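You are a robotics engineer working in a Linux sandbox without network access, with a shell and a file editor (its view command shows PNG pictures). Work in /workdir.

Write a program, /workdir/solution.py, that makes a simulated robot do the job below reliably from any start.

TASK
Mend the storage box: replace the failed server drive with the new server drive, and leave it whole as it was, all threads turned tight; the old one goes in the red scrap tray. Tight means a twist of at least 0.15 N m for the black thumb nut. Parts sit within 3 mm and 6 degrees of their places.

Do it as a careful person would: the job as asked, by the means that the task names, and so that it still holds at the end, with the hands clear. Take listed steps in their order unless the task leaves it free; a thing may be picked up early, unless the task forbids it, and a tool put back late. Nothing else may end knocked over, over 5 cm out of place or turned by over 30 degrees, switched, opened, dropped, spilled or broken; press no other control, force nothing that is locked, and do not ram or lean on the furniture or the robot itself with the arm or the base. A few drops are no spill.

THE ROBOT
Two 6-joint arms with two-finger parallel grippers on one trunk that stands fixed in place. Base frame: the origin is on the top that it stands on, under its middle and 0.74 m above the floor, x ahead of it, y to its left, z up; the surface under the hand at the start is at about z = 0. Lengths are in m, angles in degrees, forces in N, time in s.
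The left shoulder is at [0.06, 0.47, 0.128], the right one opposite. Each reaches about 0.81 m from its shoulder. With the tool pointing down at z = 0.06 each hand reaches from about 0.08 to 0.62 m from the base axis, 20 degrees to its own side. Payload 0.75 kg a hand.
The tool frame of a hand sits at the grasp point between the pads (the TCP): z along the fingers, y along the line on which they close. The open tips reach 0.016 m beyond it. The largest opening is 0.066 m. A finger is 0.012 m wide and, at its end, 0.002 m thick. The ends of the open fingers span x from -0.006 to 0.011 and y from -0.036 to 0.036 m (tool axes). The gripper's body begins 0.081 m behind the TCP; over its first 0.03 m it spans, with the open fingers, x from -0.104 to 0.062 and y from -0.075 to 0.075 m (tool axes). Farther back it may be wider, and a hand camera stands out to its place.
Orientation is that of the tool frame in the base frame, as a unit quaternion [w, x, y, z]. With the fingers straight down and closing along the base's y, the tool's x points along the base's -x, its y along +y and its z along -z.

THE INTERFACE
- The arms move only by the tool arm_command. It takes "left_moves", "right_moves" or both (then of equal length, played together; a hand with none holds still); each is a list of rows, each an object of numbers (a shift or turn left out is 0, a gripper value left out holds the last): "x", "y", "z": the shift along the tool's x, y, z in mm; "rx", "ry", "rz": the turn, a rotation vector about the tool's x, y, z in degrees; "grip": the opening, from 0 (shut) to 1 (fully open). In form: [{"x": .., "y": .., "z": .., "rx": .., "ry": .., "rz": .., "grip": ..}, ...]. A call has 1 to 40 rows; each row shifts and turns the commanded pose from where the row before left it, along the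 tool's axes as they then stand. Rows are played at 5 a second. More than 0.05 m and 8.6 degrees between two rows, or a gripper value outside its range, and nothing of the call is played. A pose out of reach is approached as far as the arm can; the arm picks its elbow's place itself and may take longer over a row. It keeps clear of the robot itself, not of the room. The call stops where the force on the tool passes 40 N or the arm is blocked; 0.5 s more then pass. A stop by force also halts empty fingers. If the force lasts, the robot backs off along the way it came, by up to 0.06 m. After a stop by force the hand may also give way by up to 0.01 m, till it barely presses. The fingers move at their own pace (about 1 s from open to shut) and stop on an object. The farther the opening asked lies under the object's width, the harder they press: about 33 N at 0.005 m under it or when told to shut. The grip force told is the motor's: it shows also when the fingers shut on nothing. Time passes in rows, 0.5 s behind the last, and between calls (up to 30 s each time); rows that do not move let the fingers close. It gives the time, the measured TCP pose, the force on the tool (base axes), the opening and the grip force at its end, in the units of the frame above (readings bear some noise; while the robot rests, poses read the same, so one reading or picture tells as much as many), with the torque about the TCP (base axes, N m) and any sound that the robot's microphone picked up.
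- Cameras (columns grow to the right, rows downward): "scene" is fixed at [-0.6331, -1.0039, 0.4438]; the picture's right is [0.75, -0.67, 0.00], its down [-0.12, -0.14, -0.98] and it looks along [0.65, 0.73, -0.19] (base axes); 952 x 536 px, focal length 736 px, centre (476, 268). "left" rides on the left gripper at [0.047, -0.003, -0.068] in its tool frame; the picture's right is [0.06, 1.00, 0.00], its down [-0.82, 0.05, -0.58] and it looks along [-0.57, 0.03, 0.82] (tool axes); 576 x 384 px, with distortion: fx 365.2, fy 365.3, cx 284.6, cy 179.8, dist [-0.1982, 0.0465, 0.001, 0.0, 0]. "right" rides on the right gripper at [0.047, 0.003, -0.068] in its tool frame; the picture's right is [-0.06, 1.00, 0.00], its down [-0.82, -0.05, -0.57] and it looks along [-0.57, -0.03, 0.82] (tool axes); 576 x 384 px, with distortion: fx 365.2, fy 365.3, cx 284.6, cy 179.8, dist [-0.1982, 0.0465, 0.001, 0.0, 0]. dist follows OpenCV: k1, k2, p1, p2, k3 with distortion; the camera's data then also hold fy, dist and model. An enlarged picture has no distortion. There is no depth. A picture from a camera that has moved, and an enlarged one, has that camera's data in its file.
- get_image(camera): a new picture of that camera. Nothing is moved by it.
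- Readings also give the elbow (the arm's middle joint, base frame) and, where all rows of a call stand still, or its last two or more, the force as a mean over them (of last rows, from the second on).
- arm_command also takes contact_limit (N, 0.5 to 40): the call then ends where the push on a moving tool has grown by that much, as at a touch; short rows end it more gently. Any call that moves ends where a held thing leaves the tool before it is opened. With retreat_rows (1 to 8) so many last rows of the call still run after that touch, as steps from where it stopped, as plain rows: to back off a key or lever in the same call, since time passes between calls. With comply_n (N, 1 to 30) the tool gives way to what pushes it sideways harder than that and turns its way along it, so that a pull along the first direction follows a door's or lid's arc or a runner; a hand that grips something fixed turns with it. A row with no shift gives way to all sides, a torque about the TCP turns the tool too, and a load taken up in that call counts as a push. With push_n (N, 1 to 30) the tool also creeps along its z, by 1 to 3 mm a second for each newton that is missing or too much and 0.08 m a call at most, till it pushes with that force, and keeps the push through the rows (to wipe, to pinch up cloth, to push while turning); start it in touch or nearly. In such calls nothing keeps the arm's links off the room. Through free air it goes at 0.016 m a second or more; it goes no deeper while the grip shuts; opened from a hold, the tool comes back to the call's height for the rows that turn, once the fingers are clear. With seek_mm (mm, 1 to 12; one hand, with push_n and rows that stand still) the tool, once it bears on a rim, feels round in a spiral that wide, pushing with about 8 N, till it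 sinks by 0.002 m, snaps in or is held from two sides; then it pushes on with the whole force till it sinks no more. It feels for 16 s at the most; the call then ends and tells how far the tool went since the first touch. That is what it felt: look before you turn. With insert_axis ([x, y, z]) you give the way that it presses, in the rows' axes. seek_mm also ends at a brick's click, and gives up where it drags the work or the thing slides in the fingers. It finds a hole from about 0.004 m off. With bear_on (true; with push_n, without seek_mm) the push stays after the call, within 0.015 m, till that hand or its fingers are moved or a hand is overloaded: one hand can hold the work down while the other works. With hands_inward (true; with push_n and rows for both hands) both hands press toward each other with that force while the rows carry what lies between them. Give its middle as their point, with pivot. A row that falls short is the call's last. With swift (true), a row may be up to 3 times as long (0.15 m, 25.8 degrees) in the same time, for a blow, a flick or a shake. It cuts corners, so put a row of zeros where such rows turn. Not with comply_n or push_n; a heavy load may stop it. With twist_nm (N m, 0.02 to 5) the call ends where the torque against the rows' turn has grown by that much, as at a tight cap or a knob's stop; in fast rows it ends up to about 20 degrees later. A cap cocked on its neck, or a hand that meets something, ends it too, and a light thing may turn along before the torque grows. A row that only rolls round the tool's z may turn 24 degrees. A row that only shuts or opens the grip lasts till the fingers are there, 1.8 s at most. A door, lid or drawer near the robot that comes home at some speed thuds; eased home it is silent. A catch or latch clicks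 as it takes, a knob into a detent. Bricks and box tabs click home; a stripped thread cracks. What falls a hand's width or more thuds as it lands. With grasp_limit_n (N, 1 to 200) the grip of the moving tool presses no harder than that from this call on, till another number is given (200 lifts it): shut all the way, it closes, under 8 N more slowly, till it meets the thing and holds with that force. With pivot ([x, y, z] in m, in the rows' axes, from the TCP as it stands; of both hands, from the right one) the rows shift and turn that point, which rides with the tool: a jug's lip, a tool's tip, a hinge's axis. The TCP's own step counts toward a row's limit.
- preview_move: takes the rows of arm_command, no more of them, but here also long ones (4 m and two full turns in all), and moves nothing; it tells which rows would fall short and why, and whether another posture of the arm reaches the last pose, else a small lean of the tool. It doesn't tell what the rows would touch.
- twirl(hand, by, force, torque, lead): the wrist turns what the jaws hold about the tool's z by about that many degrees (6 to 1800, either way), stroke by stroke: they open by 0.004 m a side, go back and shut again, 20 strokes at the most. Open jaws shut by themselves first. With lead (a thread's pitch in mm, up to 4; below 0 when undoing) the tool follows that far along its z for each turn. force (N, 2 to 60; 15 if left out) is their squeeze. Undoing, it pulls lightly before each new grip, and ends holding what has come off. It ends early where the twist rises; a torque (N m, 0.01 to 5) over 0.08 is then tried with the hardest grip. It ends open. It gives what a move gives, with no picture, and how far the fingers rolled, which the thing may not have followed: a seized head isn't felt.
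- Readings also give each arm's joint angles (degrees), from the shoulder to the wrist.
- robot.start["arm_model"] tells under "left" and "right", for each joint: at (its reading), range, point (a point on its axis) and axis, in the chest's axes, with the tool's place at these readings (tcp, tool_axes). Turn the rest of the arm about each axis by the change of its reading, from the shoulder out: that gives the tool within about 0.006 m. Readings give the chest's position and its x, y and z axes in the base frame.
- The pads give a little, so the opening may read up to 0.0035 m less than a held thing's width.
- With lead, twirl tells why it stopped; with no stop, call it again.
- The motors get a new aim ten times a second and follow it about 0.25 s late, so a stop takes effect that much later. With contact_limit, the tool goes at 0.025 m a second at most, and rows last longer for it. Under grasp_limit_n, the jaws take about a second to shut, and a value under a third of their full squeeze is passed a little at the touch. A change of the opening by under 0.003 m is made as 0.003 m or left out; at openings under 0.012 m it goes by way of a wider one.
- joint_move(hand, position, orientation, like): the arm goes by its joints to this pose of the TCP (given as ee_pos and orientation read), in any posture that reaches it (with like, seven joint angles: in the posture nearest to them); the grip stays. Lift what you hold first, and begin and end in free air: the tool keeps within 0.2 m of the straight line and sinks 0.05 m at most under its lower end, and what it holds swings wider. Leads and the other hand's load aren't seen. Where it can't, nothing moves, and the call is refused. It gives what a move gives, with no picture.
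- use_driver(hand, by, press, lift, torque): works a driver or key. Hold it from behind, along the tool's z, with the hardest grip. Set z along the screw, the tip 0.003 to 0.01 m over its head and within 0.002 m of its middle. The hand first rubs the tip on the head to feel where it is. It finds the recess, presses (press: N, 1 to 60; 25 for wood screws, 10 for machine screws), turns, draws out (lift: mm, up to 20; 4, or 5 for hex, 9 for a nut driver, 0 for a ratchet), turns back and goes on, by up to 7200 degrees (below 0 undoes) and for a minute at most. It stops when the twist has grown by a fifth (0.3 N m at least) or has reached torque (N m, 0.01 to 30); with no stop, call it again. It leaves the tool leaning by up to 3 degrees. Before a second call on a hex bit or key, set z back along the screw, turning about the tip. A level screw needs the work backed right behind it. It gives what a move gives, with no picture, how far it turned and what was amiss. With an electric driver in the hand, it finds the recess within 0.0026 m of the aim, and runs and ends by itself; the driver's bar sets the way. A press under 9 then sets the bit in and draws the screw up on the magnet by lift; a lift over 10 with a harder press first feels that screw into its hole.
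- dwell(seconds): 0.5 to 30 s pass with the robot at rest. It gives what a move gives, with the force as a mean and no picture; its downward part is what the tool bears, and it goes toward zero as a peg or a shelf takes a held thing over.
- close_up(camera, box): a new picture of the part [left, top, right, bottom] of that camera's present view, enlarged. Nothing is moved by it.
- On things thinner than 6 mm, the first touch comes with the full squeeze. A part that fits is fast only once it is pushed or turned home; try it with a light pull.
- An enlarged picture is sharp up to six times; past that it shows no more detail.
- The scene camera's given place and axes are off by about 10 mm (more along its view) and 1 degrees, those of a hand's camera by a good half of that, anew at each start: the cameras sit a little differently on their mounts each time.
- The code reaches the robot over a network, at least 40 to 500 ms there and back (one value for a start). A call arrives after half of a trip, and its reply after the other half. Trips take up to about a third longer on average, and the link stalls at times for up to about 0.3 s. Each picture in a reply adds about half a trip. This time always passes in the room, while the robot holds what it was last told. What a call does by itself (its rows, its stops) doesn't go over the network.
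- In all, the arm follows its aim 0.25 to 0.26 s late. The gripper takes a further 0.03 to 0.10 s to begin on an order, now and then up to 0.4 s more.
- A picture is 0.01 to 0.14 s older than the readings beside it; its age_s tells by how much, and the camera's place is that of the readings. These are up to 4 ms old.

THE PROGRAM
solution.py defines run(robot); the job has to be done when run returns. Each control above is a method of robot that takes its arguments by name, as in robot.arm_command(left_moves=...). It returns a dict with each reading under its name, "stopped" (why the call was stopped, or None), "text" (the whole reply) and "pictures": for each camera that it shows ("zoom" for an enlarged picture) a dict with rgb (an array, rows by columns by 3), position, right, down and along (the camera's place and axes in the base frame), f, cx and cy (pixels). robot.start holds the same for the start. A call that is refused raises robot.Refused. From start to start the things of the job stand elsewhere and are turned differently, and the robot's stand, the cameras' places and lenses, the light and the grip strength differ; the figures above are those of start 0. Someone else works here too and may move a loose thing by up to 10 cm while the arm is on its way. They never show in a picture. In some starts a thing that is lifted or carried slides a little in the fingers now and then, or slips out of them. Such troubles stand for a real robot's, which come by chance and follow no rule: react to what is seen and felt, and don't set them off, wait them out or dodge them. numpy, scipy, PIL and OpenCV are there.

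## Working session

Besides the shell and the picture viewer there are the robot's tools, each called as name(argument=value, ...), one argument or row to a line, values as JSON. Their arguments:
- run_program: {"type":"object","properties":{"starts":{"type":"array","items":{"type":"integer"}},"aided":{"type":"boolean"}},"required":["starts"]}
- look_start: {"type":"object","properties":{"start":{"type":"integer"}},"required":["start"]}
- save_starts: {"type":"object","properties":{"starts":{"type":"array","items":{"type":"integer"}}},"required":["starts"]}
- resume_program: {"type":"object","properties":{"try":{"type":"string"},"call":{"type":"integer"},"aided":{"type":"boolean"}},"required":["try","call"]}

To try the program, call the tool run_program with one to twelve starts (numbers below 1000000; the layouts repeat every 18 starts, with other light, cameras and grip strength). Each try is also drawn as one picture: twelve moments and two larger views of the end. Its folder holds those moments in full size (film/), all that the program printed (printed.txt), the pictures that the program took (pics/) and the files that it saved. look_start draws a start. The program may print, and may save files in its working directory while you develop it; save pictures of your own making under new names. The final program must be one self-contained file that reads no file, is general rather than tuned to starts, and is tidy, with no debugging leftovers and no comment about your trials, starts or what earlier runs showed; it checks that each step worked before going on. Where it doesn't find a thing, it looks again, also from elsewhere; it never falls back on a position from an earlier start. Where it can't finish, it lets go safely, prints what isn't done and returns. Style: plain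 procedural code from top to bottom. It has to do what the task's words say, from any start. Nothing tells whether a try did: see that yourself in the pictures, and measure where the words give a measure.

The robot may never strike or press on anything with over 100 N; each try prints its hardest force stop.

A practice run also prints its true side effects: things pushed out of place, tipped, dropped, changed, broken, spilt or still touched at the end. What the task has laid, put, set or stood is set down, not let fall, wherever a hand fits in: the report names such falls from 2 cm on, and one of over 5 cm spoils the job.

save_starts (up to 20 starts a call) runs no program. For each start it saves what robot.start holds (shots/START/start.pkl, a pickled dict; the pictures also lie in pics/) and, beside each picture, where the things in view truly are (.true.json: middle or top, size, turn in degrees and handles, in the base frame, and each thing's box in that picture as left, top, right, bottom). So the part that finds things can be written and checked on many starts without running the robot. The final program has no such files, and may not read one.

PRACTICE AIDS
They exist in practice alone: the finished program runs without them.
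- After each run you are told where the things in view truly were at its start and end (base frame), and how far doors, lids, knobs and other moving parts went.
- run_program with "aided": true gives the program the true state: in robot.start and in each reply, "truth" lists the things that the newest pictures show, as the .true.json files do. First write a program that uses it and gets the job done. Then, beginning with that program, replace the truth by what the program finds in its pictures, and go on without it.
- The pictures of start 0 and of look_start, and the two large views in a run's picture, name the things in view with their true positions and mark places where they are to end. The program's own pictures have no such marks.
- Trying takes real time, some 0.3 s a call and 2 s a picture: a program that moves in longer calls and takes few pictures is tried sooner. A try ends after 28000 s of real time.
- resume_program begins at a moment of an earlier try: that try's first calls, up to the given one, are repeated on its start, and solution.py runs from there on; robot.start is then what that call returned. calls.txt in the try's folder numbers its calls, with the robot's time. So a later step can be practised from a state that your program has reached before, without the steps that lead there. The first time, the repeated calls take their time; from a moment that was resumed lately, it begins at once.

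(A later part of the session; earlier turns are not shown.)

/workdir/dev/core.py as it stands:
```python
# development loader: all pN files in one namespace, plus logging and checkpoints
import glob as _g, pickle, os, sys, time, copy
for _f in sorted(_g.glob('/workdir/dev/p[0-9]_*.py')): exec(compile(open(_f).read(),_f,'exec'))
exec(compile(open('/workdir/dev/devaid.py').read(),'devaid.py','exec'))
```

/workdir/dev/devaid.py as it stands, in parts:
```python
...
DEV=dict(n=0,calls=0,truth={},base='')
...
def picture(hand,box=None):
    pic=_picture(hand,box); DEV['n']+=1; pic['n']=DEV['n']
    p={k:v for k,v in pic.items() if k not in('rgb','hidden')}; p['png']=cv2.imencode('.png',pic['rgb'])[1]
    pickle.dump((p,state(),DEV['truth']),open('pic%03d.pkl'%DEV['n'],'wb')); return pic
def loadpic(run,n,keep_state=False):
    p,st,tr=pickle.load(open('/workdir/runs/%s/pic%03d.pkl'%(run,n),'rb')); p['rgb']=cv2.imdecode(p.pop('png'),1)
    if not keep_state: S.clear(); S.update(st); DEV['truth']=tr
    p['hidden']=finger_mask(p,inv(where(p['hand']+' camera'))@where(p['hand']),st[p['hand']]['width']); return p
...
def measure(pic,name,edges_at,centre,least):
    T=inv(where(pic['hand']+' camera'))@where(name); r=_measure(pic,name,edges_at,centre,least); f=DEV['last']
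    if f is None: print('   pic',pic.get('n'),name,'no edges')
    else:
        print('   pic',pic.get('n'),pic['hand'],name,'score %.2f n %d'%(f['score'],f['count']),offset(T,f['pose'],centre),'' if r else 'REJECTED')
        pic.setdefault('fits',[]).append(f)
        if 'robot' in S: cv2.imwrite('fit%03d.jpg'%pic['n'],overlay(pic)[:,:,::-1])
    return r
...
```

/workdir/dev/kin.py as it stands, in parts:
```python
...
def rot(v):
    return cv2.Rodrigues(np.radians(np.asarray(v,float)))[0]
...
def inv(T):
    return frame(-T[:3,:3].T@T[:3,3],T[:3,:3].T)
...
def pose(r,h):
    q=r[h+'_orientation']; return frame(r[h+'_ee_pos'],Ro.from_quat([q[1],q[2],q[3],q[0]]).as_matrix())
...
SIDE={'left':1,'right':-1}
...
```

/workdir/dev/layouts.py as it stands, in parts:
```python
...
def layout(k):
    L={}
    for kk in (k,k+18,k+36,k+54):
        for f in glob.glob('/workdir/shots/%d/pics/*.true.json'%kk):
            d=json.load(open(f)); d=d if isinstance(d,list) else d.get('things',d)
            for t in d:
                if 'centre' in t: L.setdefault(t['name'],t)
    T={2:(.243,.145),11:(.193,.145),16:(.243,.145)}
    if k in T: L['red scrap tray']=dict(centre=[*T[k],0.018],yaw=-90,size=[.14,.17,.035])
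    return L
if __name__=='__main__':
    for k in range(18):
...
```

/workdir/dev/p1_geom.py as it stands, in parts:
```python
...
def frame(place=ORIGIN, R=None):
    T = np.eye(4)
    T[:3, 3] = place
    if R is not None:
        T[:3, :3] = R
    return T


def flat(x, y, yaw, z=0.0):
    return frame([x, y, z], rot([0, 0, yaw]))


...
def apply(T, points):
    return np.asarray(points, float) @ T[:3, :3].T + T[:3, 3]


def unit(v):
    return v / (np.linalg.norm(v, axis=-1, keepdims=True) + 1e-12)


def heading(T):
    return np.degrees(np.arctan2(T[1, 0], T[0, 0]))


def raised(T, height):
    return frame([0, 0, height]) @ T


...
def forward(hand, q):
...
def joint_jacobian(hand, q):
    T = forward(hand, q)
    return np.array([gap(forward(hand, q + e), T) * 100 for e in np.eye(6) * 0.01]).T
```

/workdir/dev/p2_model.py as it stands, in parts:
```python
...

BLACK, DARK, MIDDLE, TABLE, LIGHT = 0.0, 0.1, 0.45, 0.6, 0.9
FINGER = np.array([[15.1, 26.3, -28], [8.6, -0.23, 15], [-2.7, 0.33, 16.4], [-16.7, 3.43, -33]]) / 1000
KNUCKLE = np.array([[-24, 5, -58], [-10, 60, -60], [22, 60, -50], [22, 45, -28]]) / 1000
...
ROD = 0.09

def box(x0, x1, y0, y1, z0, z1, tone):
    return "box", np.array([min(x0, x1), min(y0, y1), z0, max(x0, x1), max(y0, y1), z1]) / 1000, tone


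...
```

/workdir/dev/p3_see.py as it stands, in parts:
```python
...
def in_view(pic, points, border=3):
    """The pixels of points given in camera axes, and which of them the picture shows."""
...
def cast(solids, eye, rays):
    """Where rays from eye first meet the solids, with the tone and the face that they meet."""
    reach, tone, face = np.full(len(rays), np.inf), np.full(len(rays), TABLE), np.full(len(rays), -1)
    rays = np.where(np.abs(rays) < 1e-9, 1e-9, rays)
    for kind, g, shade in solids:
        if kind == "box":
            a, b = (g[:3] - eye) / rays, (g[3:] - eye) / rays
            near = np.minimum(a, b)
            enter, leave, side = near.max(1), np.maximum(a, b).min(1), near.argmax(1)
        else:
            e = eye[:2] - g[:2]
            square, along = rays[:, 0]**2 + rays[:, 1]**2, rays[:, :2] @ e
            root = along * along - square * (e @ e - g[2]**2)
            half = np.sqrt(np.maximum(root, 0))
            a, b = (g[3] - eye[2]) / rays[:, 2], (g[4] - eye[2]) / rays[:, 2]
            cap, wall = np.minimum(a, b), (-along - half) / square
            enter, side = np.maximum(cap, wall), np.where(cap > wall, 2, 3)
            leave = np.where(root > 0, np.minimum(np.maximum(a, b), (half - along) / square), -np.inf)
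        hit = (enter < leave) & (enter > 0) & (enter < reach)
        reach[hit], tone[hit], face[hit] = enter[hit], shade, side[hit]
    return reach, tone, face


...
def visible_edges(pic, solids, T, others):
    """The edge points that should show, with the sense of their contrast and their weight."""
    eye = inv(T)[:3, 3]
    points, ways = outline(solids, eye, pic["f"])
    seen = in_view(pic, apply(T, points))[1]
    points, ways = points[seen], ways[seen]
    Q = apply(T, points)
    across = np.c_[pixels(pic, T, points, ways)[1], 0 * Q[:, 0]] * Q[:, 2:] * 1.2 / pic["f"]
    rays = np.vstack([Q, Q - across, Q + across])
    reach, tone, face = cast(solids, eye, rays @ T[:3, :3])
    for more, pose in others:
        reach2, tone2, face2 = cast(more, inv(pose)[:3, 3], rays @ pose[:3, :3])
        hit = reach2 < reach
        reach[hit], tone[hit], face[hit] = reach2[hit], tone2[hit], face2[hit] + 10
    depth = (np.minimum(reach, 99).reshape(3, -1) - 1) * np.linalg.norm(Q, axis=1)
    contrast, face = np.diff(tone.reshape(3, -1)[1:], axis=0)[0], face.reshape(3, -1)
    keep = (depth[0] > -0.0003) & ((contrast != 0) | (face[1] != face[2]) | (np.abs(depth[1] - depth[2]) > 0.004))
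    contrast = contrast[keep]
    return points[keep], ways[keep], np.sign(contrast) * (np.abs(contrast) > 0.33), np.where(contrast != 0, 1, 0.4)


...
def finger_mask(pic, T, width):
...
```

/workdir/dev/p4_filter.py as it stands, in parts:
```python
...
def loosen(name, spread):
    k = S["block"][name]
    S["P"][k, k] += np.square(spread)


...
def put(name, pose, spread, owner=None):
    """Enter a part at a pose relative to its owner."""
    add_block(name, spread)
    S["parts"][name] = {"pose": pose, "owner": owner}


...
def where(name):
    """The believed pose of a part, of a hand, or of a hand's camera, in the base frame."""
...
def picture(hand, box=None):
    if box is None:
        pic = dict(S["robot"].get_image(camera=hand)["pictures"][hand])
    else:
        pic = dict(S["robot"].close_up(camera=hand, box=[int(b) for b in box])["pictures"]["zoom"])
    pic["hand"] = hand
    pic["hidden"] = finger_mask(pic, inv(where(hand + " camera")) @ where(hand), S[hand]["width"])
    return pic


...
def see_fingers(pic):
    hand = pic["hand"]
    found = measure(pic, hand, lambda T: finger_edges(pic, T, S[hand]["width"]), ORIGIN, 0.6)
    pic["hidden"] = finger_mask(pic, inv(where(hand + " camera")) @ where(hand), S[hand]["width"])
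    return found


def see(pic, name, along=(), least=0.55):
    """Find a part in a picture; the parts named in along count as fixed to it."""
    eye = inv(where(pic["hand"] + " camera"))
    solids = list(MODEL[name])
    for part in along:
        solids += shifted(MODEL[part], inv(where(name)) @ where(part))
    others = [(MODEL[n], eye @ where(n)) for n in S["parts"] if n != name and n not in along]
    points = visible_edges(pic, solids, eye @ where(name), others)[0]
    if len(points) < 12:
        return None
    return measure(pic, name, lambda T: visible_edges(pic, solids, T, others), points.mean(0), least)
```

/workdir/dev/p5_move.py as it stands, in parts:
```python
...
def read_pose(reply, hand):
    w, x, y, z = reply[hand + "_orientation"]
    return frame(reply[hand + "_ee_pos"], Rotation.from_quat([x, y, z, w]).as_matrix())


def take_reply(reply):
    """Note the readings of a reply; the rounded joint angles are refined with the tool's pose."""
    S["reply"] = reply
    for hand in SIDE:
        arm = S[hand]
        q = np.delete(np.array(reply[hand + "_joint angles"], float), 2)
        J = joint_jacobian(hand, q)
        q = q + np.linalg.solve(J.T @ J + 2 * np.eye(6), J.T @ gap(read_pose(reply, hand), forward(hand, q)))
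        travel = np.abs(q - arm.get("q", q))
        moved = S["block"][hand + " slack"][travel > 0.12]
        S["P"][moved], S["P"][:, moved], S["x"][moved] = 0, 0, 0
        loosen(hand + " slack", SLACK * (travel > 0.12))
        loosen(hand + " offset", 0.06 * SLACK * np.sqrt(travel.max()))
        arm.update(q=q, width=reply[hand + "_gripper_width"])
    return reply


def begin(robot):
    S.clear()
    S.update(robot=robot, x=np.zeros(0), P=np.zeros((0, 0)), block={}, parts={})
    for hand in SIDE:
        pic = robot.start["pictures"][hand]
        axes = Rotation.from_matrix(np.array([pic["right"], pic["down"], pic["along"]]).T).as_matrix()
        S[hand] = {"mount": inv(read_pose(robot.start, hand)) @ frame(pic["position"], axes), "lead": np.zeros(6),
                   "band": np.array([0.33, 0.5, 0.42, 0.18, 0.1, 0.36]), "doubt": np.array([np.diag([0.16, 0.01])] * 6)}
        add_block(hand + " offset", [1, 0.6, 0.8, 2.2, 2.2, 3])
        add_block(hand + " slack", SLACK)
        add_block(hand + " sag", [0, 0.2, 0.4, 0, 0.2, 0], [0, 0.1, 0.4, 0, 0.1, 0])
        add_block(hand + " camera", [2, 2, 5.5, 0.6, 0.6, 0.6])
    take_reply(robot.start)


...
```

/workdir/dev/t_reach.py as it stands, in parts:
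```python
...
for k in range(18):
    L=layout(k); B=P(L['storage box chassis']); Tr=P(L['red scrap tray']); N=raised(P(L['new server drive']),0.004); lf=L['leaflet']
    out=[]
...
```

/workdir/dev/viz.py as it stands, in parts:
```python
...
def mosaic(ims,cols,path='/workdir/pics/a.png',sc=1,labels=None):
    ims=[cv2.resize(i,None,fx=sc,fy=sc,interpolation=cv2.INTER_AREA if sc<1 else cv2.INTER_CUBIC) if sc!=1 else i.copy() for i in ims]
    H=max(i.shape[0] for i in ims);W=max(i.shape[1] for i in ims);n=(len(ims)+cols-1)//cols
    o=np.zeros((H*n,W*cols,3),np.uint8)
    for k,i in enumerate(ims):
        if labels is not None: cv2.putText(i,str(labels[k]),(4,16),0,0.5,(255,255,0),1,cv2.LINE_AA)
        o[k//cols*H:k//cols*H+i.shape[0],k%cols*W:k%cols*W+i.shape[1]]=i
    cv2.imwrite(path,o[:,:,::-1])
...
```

View /workdir/pics/a.png

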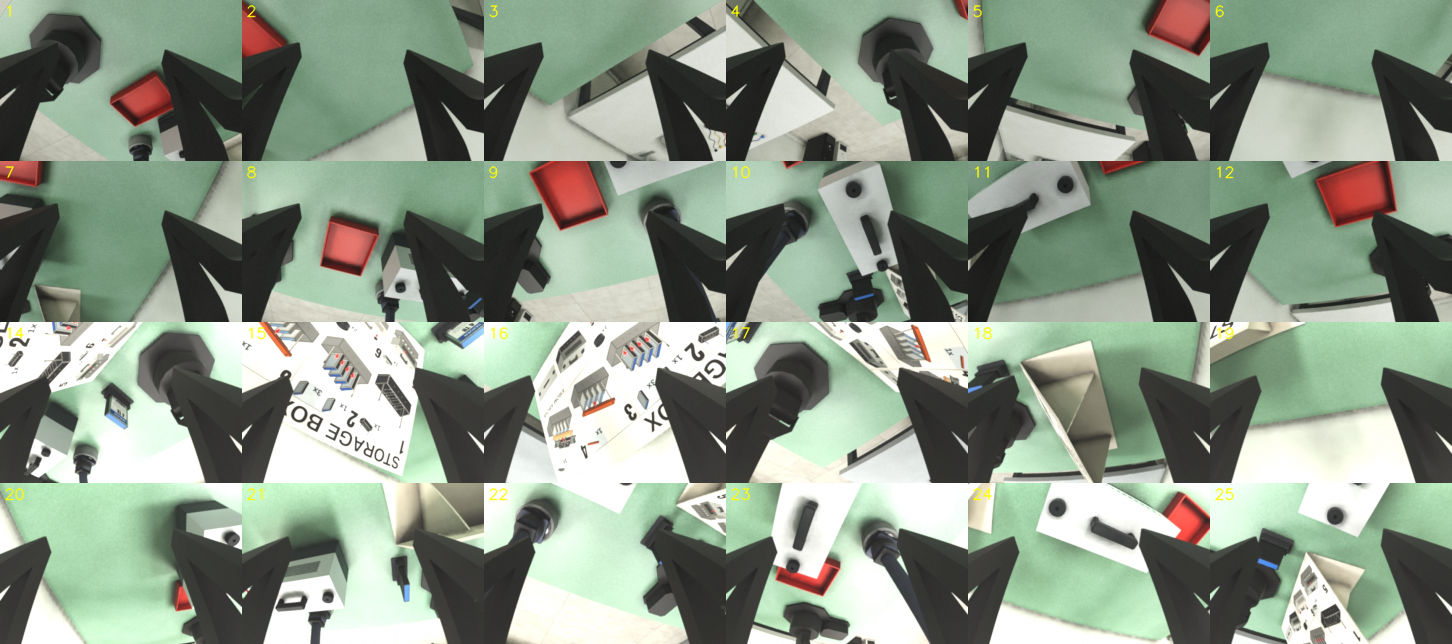

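```bash
cd /workdir/dev; python3 - <<'E'
from core import *
from viz import mosaic
ims=[];L=[]
for run,c in (('027_start28',(0.108,-0.295)),('027_start31',(0.208,-0.195)),('027_start33',(0.258,-0.245))):
  for n in range(14,26):
    p=loadpic(run,n); u,s=in_view(p,apply(inv(where('right camera')),np.array([[*c,0.04]])),25)
    if s[0]:
        x,y=u[0].astype(int); im=np.pad(p['rgb'],((70,70),(70,70),(0,0)))[y:y+140,x:x+140]; ims.append((255*(im/255.)**0.7).astype(np.uint8)); L.append(run[-2:]+'.%d'%n)
mosaic(ims,5,sc=2.1,labels=L)
E
```

```text
(no output)
```

View /workdir/pics/a.png

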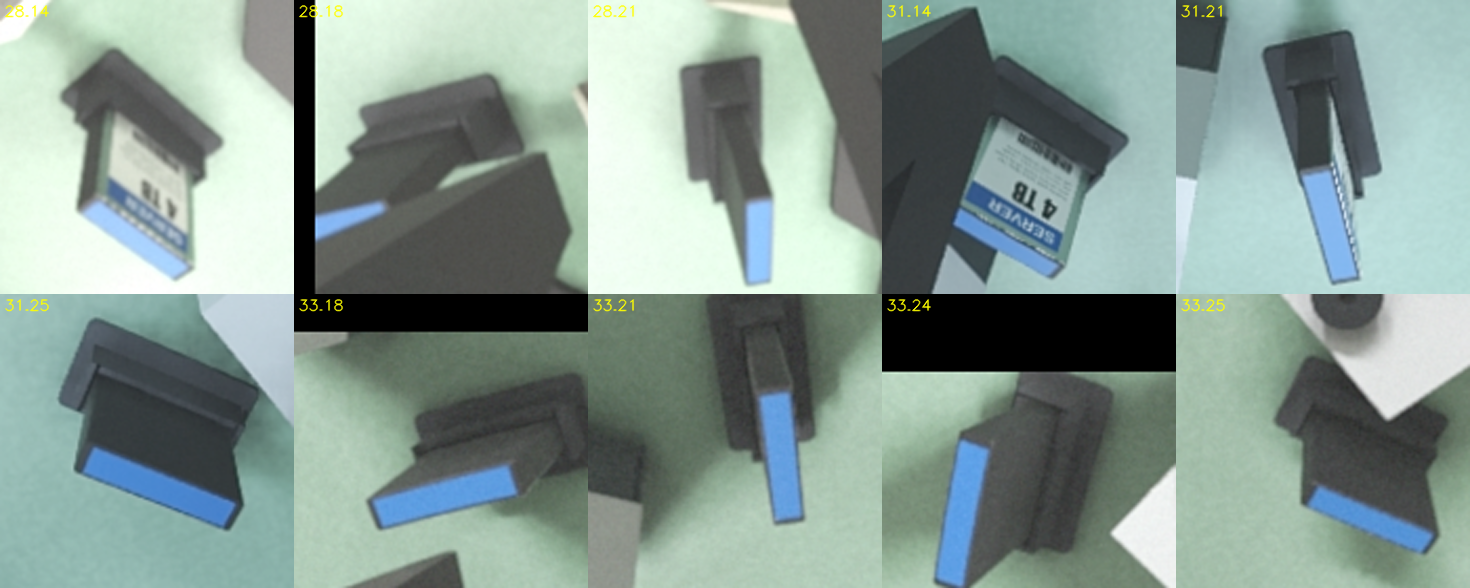

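```bash
cd /workdir/dev; python3 - <<'E'
s=open('p2_model.py').read()
a=s.index('BLACK, DARK'); b=s.index('FINGER =')
s=s[:a]+'TONE = {"black": 0.0, "dark": 0.1, "blue": 0.4, "red": 0.4, "orange": 0.45, "grey": 0.5, "table": 0.6, "light": 0.9}\n'+s[b:]
a=s.index('def box(')
s=s[:a]+'''def box(x0, x1, y0, y1, z0, z1, colour):
    return "box", np.array([min(x0, x1), min(y0, y1), z0, max(x0, x1), max(y0, y1), z1]) / 1000, colour


def cylinder(x, y, radius, z0, z1, colour):
    return "cylinder", np.array([x, y, radius, z0, z1]) / 1000, colour


def disc(x, y, radius, z, colour):
    return "disc", np.array([x, y, radius, z - 0.02, z + 0.02]) / 1000, colour


def basin(x, y, wall, floor, height, colour):
    return ([box(-x, x, (y - wall) * s, y * s, 0, height, colour) for s in BOTH]
            + [box((x - wall) * s, x * s, -y, y, 0, height, colour) for s in BOTH]
            + [box(1 - x, x - 1, 1 - y, y - 1, 0, floor, colour)])


def drive(stripe):
    return [box(-7.5, 7.5, -35, 35, 0, 100, "dark"), box(7.4, 7.55, -35, 35, 0, 99.9, "grey"),
            box(-6.1, 6.1, -31, 31, 99.9, 100.05, stripe)]


def shifted(solids, T):
    """The solids of a part that sits squarely at T."""
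    moved = []
    for kind, g, colour in solids:
        if kind == "box":
            corners = apply(frame(T[:3, 3], np.round(T[:3, :3])), g.reshape(2, 3))
            moved.append((kind, np.r_[corners.min(0), corners.max(0)], colour))
        else:
            moved.append((kind, np.r_[apply(T, [g[0], g[1], 0])[:2], g[2], g[3:] + T[2, 3]], colour))
    return moved


def bounds(solid):
    kind, g, _ = solid
    return g.reshape(2, 3) if kind == "box" else np.array([np.r_[g[:2] - g[2], g[3]], np.r_[g[:2] + g[2], g[4]]])


def lattice(solids, step):
    """Points that fill the solids, about a step apart."""
    return np.vstack([list(itertools.product(*[np.linspace(a, b, int((b - a) / step) + 2) for a, b in bounds(solid).T]))
                      for solid in solids])


BOTH = (1, -1)
NUTS, BAYS = ("left nut", "right nut"), ("drive 1", "drive 2", "drive 3", "drive 4")
MODEL = {
    "chassis": basin(109.8, 51.7, 2.7, 5, 67.5, "dark") + [cylinder(90 * s, 0, 2.5, 5, 156.5, "light") for s in BOTH],
    "hood": [box(-110, 110, -52, 52, 0, 83, "light"), box(-36, 36, -7, 7, 100, 112, "dark")]
            + [box(24 * s, 36 * s, -6.5, 6.5, 83, 100, "dark") for s in BOTH],
    "bridge": [box(-100, 100, -26, 26, 0, 3, "light")]
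              + [box(1.2 * s, 50.6 * s, -24.8, 24.8, 3, 17.5, "dark") for s in BOTH]
              + [disc(26 * s, 0, 5.3, 17.6, "light") for s in BOTH] + [cylinder(90 * s, 0, 7.9, 3, 18, "light") for s in BOTH],
    "bar": [box(-100, 100, -12, 12, 2, 14, "orange")],
    "tray": basin(70, 85, 5, 4, 35, "red"),
    "holder": [box(-22, 22, -50, 50, 0, 4, "dark"), box(-12, 12, -40, 40, 4, 30, "dark")],
    "old drive": drive("red"),
    **{name: drive("blue") for name in BAYS + ("new drive",)},
    **{name: [cylinder(0, 0, 11.9, 2.5, 15, "dark"), disc(0, 0, 2.6, 15, "black")] for name in NUTS},
}
SEAT = {"hood": frame([0, 0, 0.068]), "bridge": frame([0, 0, 0.130]), "bar": frame([0, 0, 0.116]),
        "left nut": frame([-ROD, 0, 0.151]), "right nut": frame([ROD, 0, 0.151]),
        **{name: frame([0.036 * k - 0.054, 0, 0.016]) for k, name in enumerate(BAYS)}}

SLACK = np.array([0.04, 0.03, 0.04, 0.1, 0.07, 0.1])
STIFFNESS = np.array([0.75, 4.4, 3.6, 0.9, 1.9, 0.31])
FULL_OPENING = 0.066
'''
open('p2_model.py','w').write(s)

s=open('p3_see.py').read()
s=s.replace('''    """Where rays from eye first meet the solids, with the tone and the face that they meet."""
    reach, tone, face = np.full(len(rays), np.inf), np.full(len(rays), TABLE), np.full(len(rays), -1)''','''    """Where rays from eye first meet the solids, with the number of the solid and the face that they meet."""
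    reach, which, face = np.full(len(rays), np.inf), np.full(len(rays), -1), np.full(len(rays), -1)''')
s=s.replace("for kind, g, shade in solids:","for k, (kind, g, _) in enumerate(solids):")
s=s.replace('''        reach[hit], tone[hit], face[hit] = enter[hit], shade, side[hit]
    return reach, tone, face
''','''        reach[hit], which[hit], face[hit] = enter[hit], k, side[hit]
    return reach, which, face


def tones(solids):
    return np.array([TONE[colour] for _, _, colour in solids] + [TONE["table"]])
''')
s=s.replace('''    reach, tone, face = cast(solids, eye, rays @ T[:3, :3])
''','''    reach, which, face = cast(solids, eye, rays @ T[:3, :3])
    tone = tones(solids)[which]
''')
s=s.replace('''        reach2, tone2, face2 = cast(more, inv(pose)[:3, 3], rays @ pose[:3, :3])''','''        reach2, which, face2 = cast(more, inv(pose)[:3, 3], rays @ pose[:3, :3])''')
s=s.replace("reach2[hit], tone2[hit], face2[hit] + 10","reach2[hit], tones(more)[which[hit]], face2[hit] + 10")
open('p3_see.py','w').write(s)

s=open('p5_move.py').read()
old=s[s.index("def take_reply"):s.index("def begin")]
new='''def note_joints(hand, q):
    """Each joint that has moved takes up its slack anew."""
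    travel = np.abs(q - S[hand].get("q", q))
    moved = S["block"][hand + " slack"][travel > 0.12]
    S["P"][moved], S["P"][:, moved], S["x"][moved] = 0, 0, 0
    loosen(hand + " slack", SLACK * (travel > 0.12))
    loosen(hand + " offset", 0.06 * SLACK * np.sqrt(travel.max()))
    S[hand]["q"] = q


def take_reply(reply):
    """Note the readings of a reply; the rounded joint angles are refined with the tool's pose."""
    S["reply"] = reply
    for hand in SIDE:
        q = np.delete(np.array(reply[hand + "_joint angles"], float), 2)
        J = joint_jacobian(hand, q)
        note_joints(hand, q + np.linalg.solve(J.T @ J + 2 * np.eye(6), J.T @ gap(read_pose(reply, hand), forward(hand, q))))
        S[hand]["width"] = reply[hand + "_gripper_width"]
    return reply


'''
s=s.replace(old,new); open('p5_move.py','w').write(s)
E
cat > t_col.py <<'E'
from core import *
from viz import mosaic
def colours(rgb):
    r, g, b = cv2.split(cv2.GaussianBlur(rgb.astype(np.float32), (0, 0), 1.2) + 6)
    return np.log(g/np.sqrt(r*b)),np.log(r/b),(r+g+b)/3
for run in sorted(os.listdir('/workdir/runs')):
    if not run.startswith('027'): continue
    for h,ns in (('left',range(1,13)),('right',range(14,26))):
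        A=[];H=[];D=[];T=[];B=[];st={}
        for n in ns:
            p=loadpic(run,n); c=np.dstack(colours(p['rgb'])); A.append(c[p['hidden']==0][::7]); D.append(c[330:380,20:60].reshape(-1,3))
            for t in DEV['truth']: st[t['name']]=t
        A=np.vstack(A); m=A[(A[:,0]>0.06)&(A[:,0]<0.5)]
        P=lambda n:flat(*st[n]['centre'][:2],st[n]['yaw'])
        def samp(T,pts):
            o=[]
            for n in ns:
                p=loadpic(run,n); c=np.dstack(colours(p['rgb'])); u,s=in_view(p,apply(inv(where(h+' camera'))@T,np.array(pts))); u=u[s].astype(int); o.append(c[u[:,1],u[:,0]])
            o=np.vstack(o); return np.median(o,0) if len(o) else None
        print(run[-2:],h[0],'table',np.percentile(m[:,0],[10,50,90]),np.percentile(m[:,1],[10,50,90]),np.percentile(m[:,2],[10,50,90]).round(),'hood',samp(P('storage box hood'),[[x,y,.151] for x in(-.055,.055) for y in (-.025,.025)]),'fing',np.median(np.vstack(D),0))
E
python3 t_col.py
```

```text
19 l table [0.0922 0.2266 0.2666] [-0.0283 -0.0179  0.0473] [104. 144. 175.] hood [  0.0419   0.0126 179.0287] fing [ 0.0488  0.0282 42.9851]
19 r table [0.0772 0.2067 0.2712] [0.0076 0.0181 0.0914] [ 87. 120. 154.] hood [  0.04     0.0461 160.2053] fing [ 0.0346  0.0624 36.2192]
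21 l table [0.0989 0.1512 0.1895] [-0.0805 -0.0684 -0.0422] [123. 182. 212.] hood [ -0.0041  -0.011  230.9787] fing [ 0.0117  0.0192 48.9581]
21 r table [0.0961 0.1328 0.172 ] [-0.0631 -0.0419 -0.0269] [137. 169. 193.] hood [-0.0043 -0.0088 64.9372] fing [-0.0022  0.039  41.9122]
22 l table [0.109  0.1518 0.1903] [-0.1523 -0.1262 -0.1   ] [ 90. 151. 170.] hood [ -0.0027  -0.072  201.9815] fing [ 0.0137 -0.0346 37.0488]
22 r table [0.0902 0.1196 0.1765] [-0.1641 -0.1275 -0.1144] [115. 172. 202.] hood [ -0.0273  -0.0797 195.6377] fing [-0.0194 -0.0381 43.5057]
23 l table [0.1086 0.1775 0.2175] [-0.0243 -0.0152  0.0157] [116. 163. 197.] hood [  0.0309   0.0085 185.2138] fing [ 0.0275  0.0352 39.0364]
23 r table [0.1139 0.1681 0.2246] [-0.0555 -0.0424 -0.0193] [121. 165. 195.] hood [  0.0148  -0.0082 213.225 ] fing [ 0.0211  0.0098 40.1786]
28 l table [0.0927 0.1854 0.2292] [-0.0526 -0.0391  0.0206] [110. 151. 191.] hood [  0.0416  -0.0029 128.868 ] fing [ 0.042   0.0259 40.5989]
28 r table [0.085  0.1914 0.2315] [-0.0302 -0.0187  0.0155] [129. 195. 239.] hood [  0.0005   0.0004 260.4216] fing [ 0.0198  0.043  64.2333]
29 l table [0.1028 0.1699 0.2118] [-0.0791 -0.0705 -0.038 ] [122. 156. 183.] hood [  0.0006  -0.019  215.7166] fing [ 0.0131  0.0172 39.4187]
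29 r table [0.0999 0.1767 0.2158] [-0.1385 -0.1283 -0.0982] [117. 149. 189.] hood [  0.0079  -0.0778 196.8531] fing [ 0.0196 -0.0494 45.247 ]
31 l table [0.1027 0.1622 0.1962] [-0.1712 -0.1352 -0.1073] [117. 161. 198.] hood [  0.0149  -0.0861 191.1775] fing [ 0.0224 -0.0313 42.2481]
31 r table [0.1183 0.1735 0.2188] [-0.2766 -0.2405 -0.2124] [114. 157. 189.] hood [  0.0252  -0.1839 182.3499] fing [ 0.0309 -0.1423 39.2306]
33 l table [0.0973 0.1405 0.1656] [0.0134 0.0223 0.0388] [133. 174. 213.] hood [ -0.0086   0.0538 206.1984] fing [ 0.0057  0.0958 42.2749]
33 r table [0.0958 0.1633 0.2196] [-0.0531 -0.0388 -0.0033] [ 85. 160. 199.] hood [  0.008   -0.0112 234.6241] fing [ 0.0243  0.0252 39.9579]
38 l table [0.1005 0.1657 0.1907] [-0.0944 -0.0752 -0.0502] [119. 171. 208.] hood [  0.0072  -0.0195 225.509 ] fing [ 0.0228  0.0172 40.5507]
38 r table [0.1057 0.1637 0.1922] [-0.0504 -0.0305 -0.0121] [131. 163. 198.] hood [  0.0067   0.0263 214.0231] fing [ 0.0194  0.0659 41.9759]
```

```bash
cd /workdir/dev; cat > p6_find.py <<'E'


# ---------------------------------------------------------------- finding things by their colours

def colours(pic):
    """Which pixels have which colour; the black fingers give the measure for cast and brightness."""
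    if "colours" not in pic:
        smooth = cv2.GaussianBlur(pic["rgb"].astype(np.float32), (0, 0), 1.2)
        r, g, b = cv2.split(np.log((smooth + 6) / (S[pic["hand"]]["black"] + 6)))
        green, warm, bright = g - (r + b) / 2, r - b, np.exp((r + g + b) / 3)
        table = (green > 0.075) & (green < 0.35) & (np.abs(warm + 0.07) < 0.2) & (bright > 1.3)
        plain = (np.abs(warm) < 0.25) & ~table
        pic["colours"] = {"table": table, "dark": plain & (bright < 2.2), "light": plain & (bright > 2.6),
                          "red": (r - g > 0.4) & (g - b < 0.25), "orange": (r - g > 0.2) & (g - b > 0.25),
                          "blue": warm < -0.35}
    return pic["colours"]


def count_colour(pics, points, colour):
    """For each point, how many pictures show it and how many of them show the colour there."""
    views, votes = np.zeros(points.shape[:-1], np.float32), np.zeros(points.shape[:-1], np.float32)
    for pic in pics:
        u, seen = in_view(pic, apply(pic["eye"], points))
        views += seen
        votes += seen & colours(pic)[colour][u[..., 1].round().astype(int), u[..., 0].round().astype(int)]
    return views, votes


def level(z, cell):
    x, y = np.meshgrid(np.arange(AREA[0, 0], AREA[1, 0], cell), np.arange(AREA[0, 1], AREA[1, 1], cell))
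    return np.dstack([x, y, np.full(x.shape, z)])


def riders(name):
    """The parts that sit in their places on a part."""
    return [n for n, part in S["parts"].items() if part["owner"] == name]


def assembly(name):
    return MODEL[name] + [solid for n in riders(name) for solid in shifted(MODEL[n], inv(where(name)) @ where(n))]


def patches(solids, foot):
    """The coloured patches that the solids show from above: colour, height and points; the table round them is one."""
    corners = np.vstack([bounds(solid) for solid in solids])
    xy = np.array(list(itertools.product(*[np.arange(a - 0.015, b + 0.015, 0.003)
                                           for a, b in zip(corners.min(0)[:2], corners.max(0)[:2])])))
    reach, which, _ = cast(solids, np.array([0, 0, 1000.0]), np.c_[xy, np.full(len(xy), -1000.0)])
    found = [(solids[k][2], foot + bounds(solids[k])[1, 2], xy[which == k]) for k in np.unique(which[which >= 0])]
    kinds = {(colour, round(z, 3)) for colour, z, points in found if len(points) > 25}
    found = [(c, z, np.vstack([p for c2, z2, p in found if (c2, round(z2, 3)) == (c, z)])) for c, z in sorted(kinds)]
    return found + [("table", 0.0, xy[which < 0])] * (foot < 0.002)


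def search(solids, pics, foot=0.0, near=None, cell=0.004):
    """The likeliest upright poses of the solids, standing at the height foot, each with its worth from 0 to 1."""
    ground = level(foot, cell)
    layers = []
    for colour, z, points in patches(solids, foot):
        views, votes = count_colour(pics, level(z, cell), colour)
        layers.append(((votes + 0.05) / (views + 0.25), points))
    worth, turn = np.zeros(ground.shape[:2]), np.zeros(ground.shape[:2])
    for yaw in range(-180, 0, 5):
        product = 1
        for shares, points in layers:
            cells = np.round(points @ rot([0, 0, yaw])[:2, :2].T / cell).astype(int)
            half = np.abs(cells).max()
            kernel = np.zeros((2 * half + 1, 2 * half + 1), np.float32)
            np.add.at(kernel, (cells[:, 1] + half, cells[:, 0] + half), 1 / len(cells))
            product = product * np.maximum(cv2.filter2D(shares, -1, kernel, borderType=cv2.BORDER_CONSTANT), 1e-3)
        product = product**(1 / len(layers))
        worth, turn = np.maximum(worth, product), np.where(product > worth, yaw, turn)
    if near is not None:
        worth *= np.linalg.norm(ground[..., :2] - near[:2], axis=2) < 0.25
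    best = []
    for _ in range(3):
        k = np.unravel_index(worth.argmax(), worth.shape)
        best.append((worth[k], flat(*ground[k][:2], turn[k], foot)))
        worth = worth * (np.linalg.norm(ground - ground[k], axis=2) > 0.03)
    return best


def review(pics, name=None):
    """Go through earlier pictures with what is known now; gives those in which the part was matched."""
    matched = []
    for pic in pics:
        note_joints(pic["hand"], pic["q"])
        if name and see(pic, name):
            matched.append(pic)
        pic["eye"] = inv(where(pic["hand"] + " camera"))
    take_reply(S["reply"])
    return matched


def label_side(name, pics):
    """Above zero if the pictures show the drive's label on the side that the model has it."""
    shares = []
    for s in BOTH:
        points = apply(where(name), [[0.008 * s, y, z] for y in np.linspace(-0.02, 0.02, 5) for z in np.linspace(0.06, 0.085, 5)])
        facing = [pic for pic in pics if s * unit(apply(inv(pic["eye"] @ where(name)), ORIGIN))[0] > 0.25]
        views, dark = count_colour(facing, points, "dark")
        shares.append((dark.sum() + 0.6) / (views.sum() + 1))
    return shares[1] - shares[0]


def survey_heights(pics, known):
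    """The height up to which the room over each cell may be taken: a line of sight to the table proves room free."""
    heights = np.full(level(0, CELL).shape[:2], HIGHEST, np.float32)
    for z in np.arange(HIGHEST - 0.02, -0.01, -0.02):
        views, votes = count_colour(pics, level(z, CELL), "table")
        heights[votes >= np.clip(views / 3, 1, 2)] = z
    heights = cv2.medianBlur(heights, 3)
    for name, rim in known.items():
        covered = stamp(np.zeros_like(heights), MODEL[name], where(name))
        heights[widened(covered, rim) > 0] = 0
    return heights


def stamp(heights, solids, T):
    """Raise a map of heights to the solids."""
    for solid in solids:
        corners = apply(T, list(itertools.product(*bounds(solid).T)))
        cover = np.zeros_like(heights)
        hull = cv2.convexHull(np.round((corners[:, :2] - AREA[0]) / CELL).astype(np.int32))
        heights = np.maximum(heights, cv2.fillConvexPoly(cover, hull, float(corners[:, 2].max())))
    return heights


def widened(heights, rim):
    size = 2 * round(rim / CELL) + 1
    return cv2.dilate(heights, cv2.getStructuringElement(cv2.MORPH_ELLIPSE, (size, size)))
E
python3 - <<'E'
s=open('/workdir/dev/p2_model.py').read()
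s+='AREA, CELL, HIGHEST = np.array([[-0.15, -0.75], [0.75, 0.75]]), 0.005, 0.28\n'
open('/workdir/dev/p2_model.py','w').write(s)
s=open('/workdir/dev/p4_filter.py').read()
s=s.replace('''    pic["hand"] = hand
    pic["hidden"] = finger_mask(pic, inv(where(hand + " camera")) @ where(hand), S[hand]["width"])
''','''    pic.update(hand=hand, q=S[hand]["q"], eye=inv(where(hand + " camera")))
    pic["hidden"] = finger_mask(pic, pic["eye"] @ where(hand), S[hand]["width"])
''')
old=s[s.index('def see(pic'):]
new='''def see(pic, name, least=0.55):
    """Match a part, with all that sits in place on it, to a picture."""
    eye = inv(where(pic["hand"] + " camera"))
    solids = assembly(name)
    others = [(MODEL[n], eye @ where(n)) for n, part in S["parts"].items() if name not in (n, part["owner"])]
    points = visible_edges(pic, solids, eye @ where(name), others)[0]
    if len(points) < 12:
        return None
    return measure(pic, name, lambda T: visible_edges(pic, solids, T, others), points.mean(0), least)
'''
s=s.replace(old,new)
open('/workdir/dev/p4_filter.py','w').write(s)
s=open('/workdir/dev/devaid.py').read()
s=s.replace("p={k:v for k,v in pic.items() if k not in('rgb','hidden')}","p={k:v for k,v in pic.items() if k not in('rgb','hidden','colours','channels')}")
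open('/workdir/dev/devaid.py','w').write(s)
E
cat > t_find.py <<'E'
from core import *
from viz import mosaic
import io,contextlib
def load_survey(run):
    pics=[];st={}
    for n in range(1,27):
        p=loadpic(run,n); p['q']=S[p['hand']]['q']; p['eye']=inv(where(p['hand']+' camera')); p['w']=S[p['hand']]['width']; pics.append(p)
        for t in DEV['truth']: st[t['name']]=t
    rep={}
    for h in SIDE:
        p=[p for p in pics if p['hand']==h][0]; S[h]['black']=np.median(p['rgb'][p['hidden']>0],0).astype(np.float32)
        T=forward(h,S[h]['q']); x,y,z,w=Rotation.from_matrix(T[:3,:3]).as_quat()
        rep.update({h+'_ee_pos':T[:3,3],h+'_orientation':[w,x,y,z],h+'_joint angles':np.insert(S[h]['q'],2,0),h+'_gripper_width':0.066})
    S['reply']=rep
    for p in pics:
        if p['n'] in (1,13,14,26):
            note_joints(p['hand'],p['q']); S[p['hand']]['width']=p['w']; see_fingers(p)
    for p in pics: p['hidden']=finger_mask(p,inv(where(p['hand']+' camera'))@where(p['hand']),p['w'])
    review(pics)
    return pics,st
def err(T,t):
    return np.r_[(T[:2,3]-t['centre'][:2])*1000,(heading(T)-t['yaw']+90)%180-90]
if __name__=='__main__':
  maps=[]
  for run in sorted(os.listdir('/workdir/runs')):
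    if not run.startswith('027') or (len(sys.argv)>1 and run[-2:] not in sys.argv[1:]): continue
    log=io.StringIO(); t0=time.time()
    with contextlib.redirect_stdout(log):
        pics,st=load_survey(run)
        put('chassis',np.eye(4),[0]*6)
        for n in ('hood',)+NUTS: put(n,SEAT[n],[.3,.3,.2,.1,.1,.2],'chassis')
        allv=search(assembly('chassis'),pics)
        c=[(search(assembly('chassis'),[p])[0],p) for p in pics]; c.sort(key=lambda a:-a[0][0])
        (w,T),p=c[0]
        put('chassis',T,[20,20,1,.1,.1,5])
        m=review([p for _,p in c],'chassis'); review(pics)
        tr=search(MODEL['tray'],pics); nd=search(MODEL['new drive'],pics,0.004)
        put('tray',tr[0][1],[4,4,1,.1,.1,3]); mt=review(pics,'tray')
        put('new drive',nd[0][1],[4,4,1,.5,.5,3]); ls=label_side('new drive',pics)
        if ls<0: put('new drive',nd[0][1]@flat(0,0,180),[4,4,1,.5,.5,3])
        put('holder',raised(where('new drive'),-0.004),[0]*6); md=review(pics,'new drive'); review(pics)
        H=survey_heights(pics,{'chassis':0.04,'tray':0.02,'holder':0.03})
    open('/tmp/find_%s.txt'%run,'w').write(log.getvalue())
    ch=st['storage box chassis']
    print(run[-2:],'t %.0f'%(time.time()-t0),'multi',['%.2f'%a for a,_ in allv],err(allv[0][1],ch),'single',['%.2f%s'%(a[0][0],'+' if np.abs(err(a[0][1],ch)).max()<45 else '-') for a in c[:7]],'matched',len(m),err(where('chassis'),ch))
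    print('    tray',['%.2f'%a for a,_ in tr],len(mt),err(where('tray'),st['red scrap tray']) if 'red scrap tray' in st else where('tray')[:2,3],'drive',['%.2f'%a for a,_ in nd],len(md),err(where('new drive'),st['new server drive']),'label %.2f'%ls,'%.0f'%heading(where('new drive')))
    im=cv2.applyColorMap((H/0.28*255).astype(np.uint8),cv2.COLORMAP_VIRIDIS)[:,:,::-1].copy()
    for t in st.values():
        if 'size' in t and 'centre' in t:
            P=apply(flat(*t['centre'][:2],t['yaw']),np.array([[-1,-1,0],[1,-1,0],[1,1,0],[-1,1,0]])*t['size']/2); cv2.polylines(im,[np.round((P[:,:2]-AREA[0])/CELL).astype(np.int32)],True,(255,0,0))
    maps.append(im)
  mosaic(maps,5,sc=1.5)
E
python3 t_find.py
```

```text
19 t 26 multi ['0.63', '0.63', '0.62'] [-261.   88.   51.] single ['0.63-', '0.62-', '0.59-', '0.57-', '0.55-', '0.54-', '0.54-'] matched 1 [-129.0293  389.4537   55.1784]
    tray ['0.63', '0.60', '0.58'] 4 [29.2165  0.3528 85.593 ] drive ['0.40', '0.31', '0.31'] 6 [17.5573 -4.234  -3.1495] label 0.10 -93
21 t 26 multi ['0.59', '0.56', '0.54'] [-139. -185.   52.] single ['0.67-', '0.64-', '0.60-', '0.59+', '0.58+', '0.53-', '0.52-'] matched 0 [ -75. -209.   52.]
    tray ['0.63', '0.62', '0.61'] 13 [ 1.3398 -6.422  -1.6664] drive ['0.33', '0.31', '0.30'] 1 [-15.2048 -12.4847   2.1919] label -0.01 92
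22 t 26 multi ['0.62', '0.59', '0.57'] [ -24. -615.  -23.] single ['0.61-', '0.58-', '0.57-', '0.57-', '0.55-', '0.54-', '0.53-'] matched 1 [-133.0193   15.8494   -2.1121]
    tray ['0.55', '0.55', '0.54'] 4 [-5.5563 32.7409 87.0723] drive ['0.30', '0.26', '0.26'] 1 [-14.1471  11.3428   0.5583] label 0.55 -89
23 t 26 multi ['0.57', '0.57', '0.53'] [253. 709.  87.] single ['0.69-', '0.62-', '0.62-', '0.54-', '0.53-', '0.52-', '0.52-'] matched 0 [-75. 193. -48.]
    tray ['0.67', '0.63', '0.62'] 14 [ 2.3443 -2.6674  0.2715] drive ['0.35', '0.31', '0.30'] 8 [-0.6548 -0.4129 -1.0276] label 0.96 -91
28 t 25 multi ['0.59', '0.52', '0.51'] [ 4. -7.  3.] single ['0.63-', '0.61-', '0.57-', '0.55-', '0.54-', '0.53-', '0.53-'] matched 0 [-100. -115.   33.]
    tray ['0.55', '0.55', '0.52'] 3 [-2.5821 20.156  89.8328] drive ['0.38', '0.33', '0.31'] 5 [ 5.2435  0.6037 -0.788 ] label 0.64 -91
29 t 26 multi ['0.62', '0.59', '0.58'] [-207.  224.   18.] single ['0.69+', '0.55+', '0.55-', '0.55-', '0.54-', '0.54-', '0.52-'] matched 14 [-4.6643  0.4438 -0.0105]
    tray ['0.70', '0.66', '0.65'] 14 [-4.3979  2.3946  0.1593] drive ['0.49', '0.36', '0.34'] 6 [-4.0792  1.4194 -0.2752] label 0.65 -90
31 t 25 multi ['0.65', '0.59', '0.59'] [-9.  8.  1.] single ['0.70-', '0.69+', '0.58-', '0.57-', '0.56-', '0.56-', '0.55+'] matched 0 [-241.  100.  -44.]
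    tray ['0.55', '0.53', '0.53'] 11 [ 0.5988 -1.6401 -0.8129] drive ['0.31', '0.30', '0.27'] 0 [-214.  701.  -20.] label 0.09 -110
33 t 26 multi ['0.58', '0.52', '0.52'] [   6. -630.  -59.] single ['0.67-', '0.61+', '0.58-', '0.57-', '0.56-', '0.55-', '0.54-'] matched 0 [-158.   86.  -39.]
    tray ['0.63', '0.61', '0.60'] 13 [7.8633 1.9317 0.3807] drive ['0.30', '0.30', '0.29'] 8 [ 8.1493  2.4104 -1.1717] label 0.85 -91
38 t 25 multi ['0.67', '0.58', '0.56'] [ 7. -8.  3.] single ['0.66-', '0.63+', '0.60-', '0.57-', '0.56-', '0.55-', '0.51-'] matched 0 [-169.  156.   83.]
    tray ['0.67', '0.63', '0.62'] 14 [2.1839 1.9093 0.4657] drive ['0.35', '0.30', '0.30'] 8 [ 2.7731  2.0859 -0.3647] label 0.56 -90
```

View /workdir/pics/a.png

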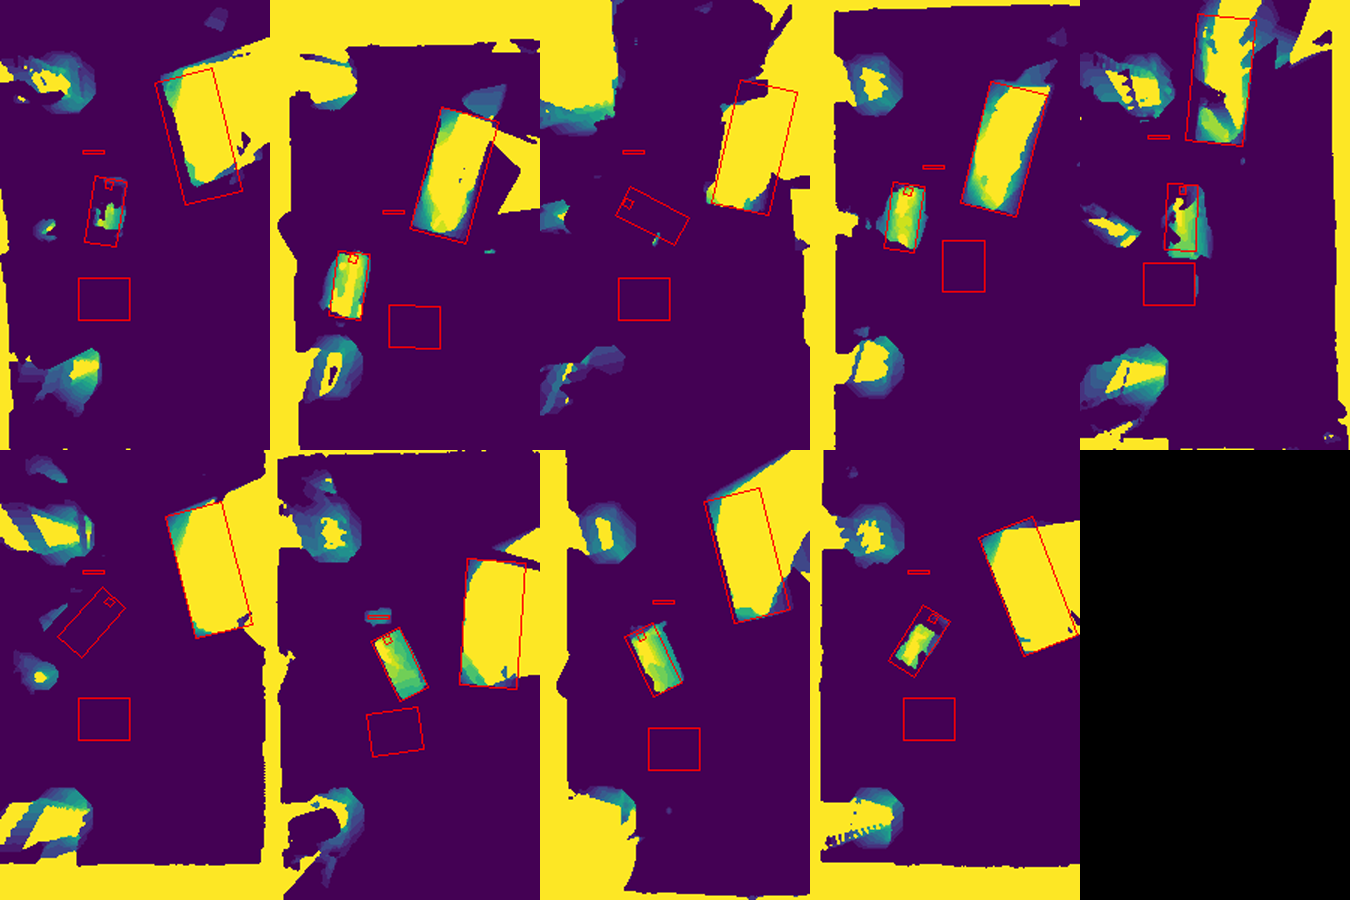

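```bash
cd /workdir/dev; cat > t_cls.py <<'E'
from t_find import *
def cls(p):
    im=np.full(p['rgb'].shape,128,np.uint8)
    for k,c in dict(table=(0,160,0),dark=(0,0,0),light=(255,255,255),red=(255,0,0),orange=(255,160,0),blue=(0,80,255)).items(): im[colours(p)[k]]=c
    im[p['hidden']>0]=(60,0,60); return im
if __name__=='__main__':
    ims=[]
    for run,ns in (('027_start19',(8,10,11,21,23,24)),('027_start22',(8,10,11,21,23,24))):
        with contextlib.redirect_stdout(io.StringIO()): pics,st=load_survey(run)
        ims+=[pics[n-1]['rgb'] for n in ns]+[cls(pics[n-1]) for n in ns]
    mosaic(ims,6,sc=0.42)
E
python3 t_cls.py
```

```text
(no output)
```

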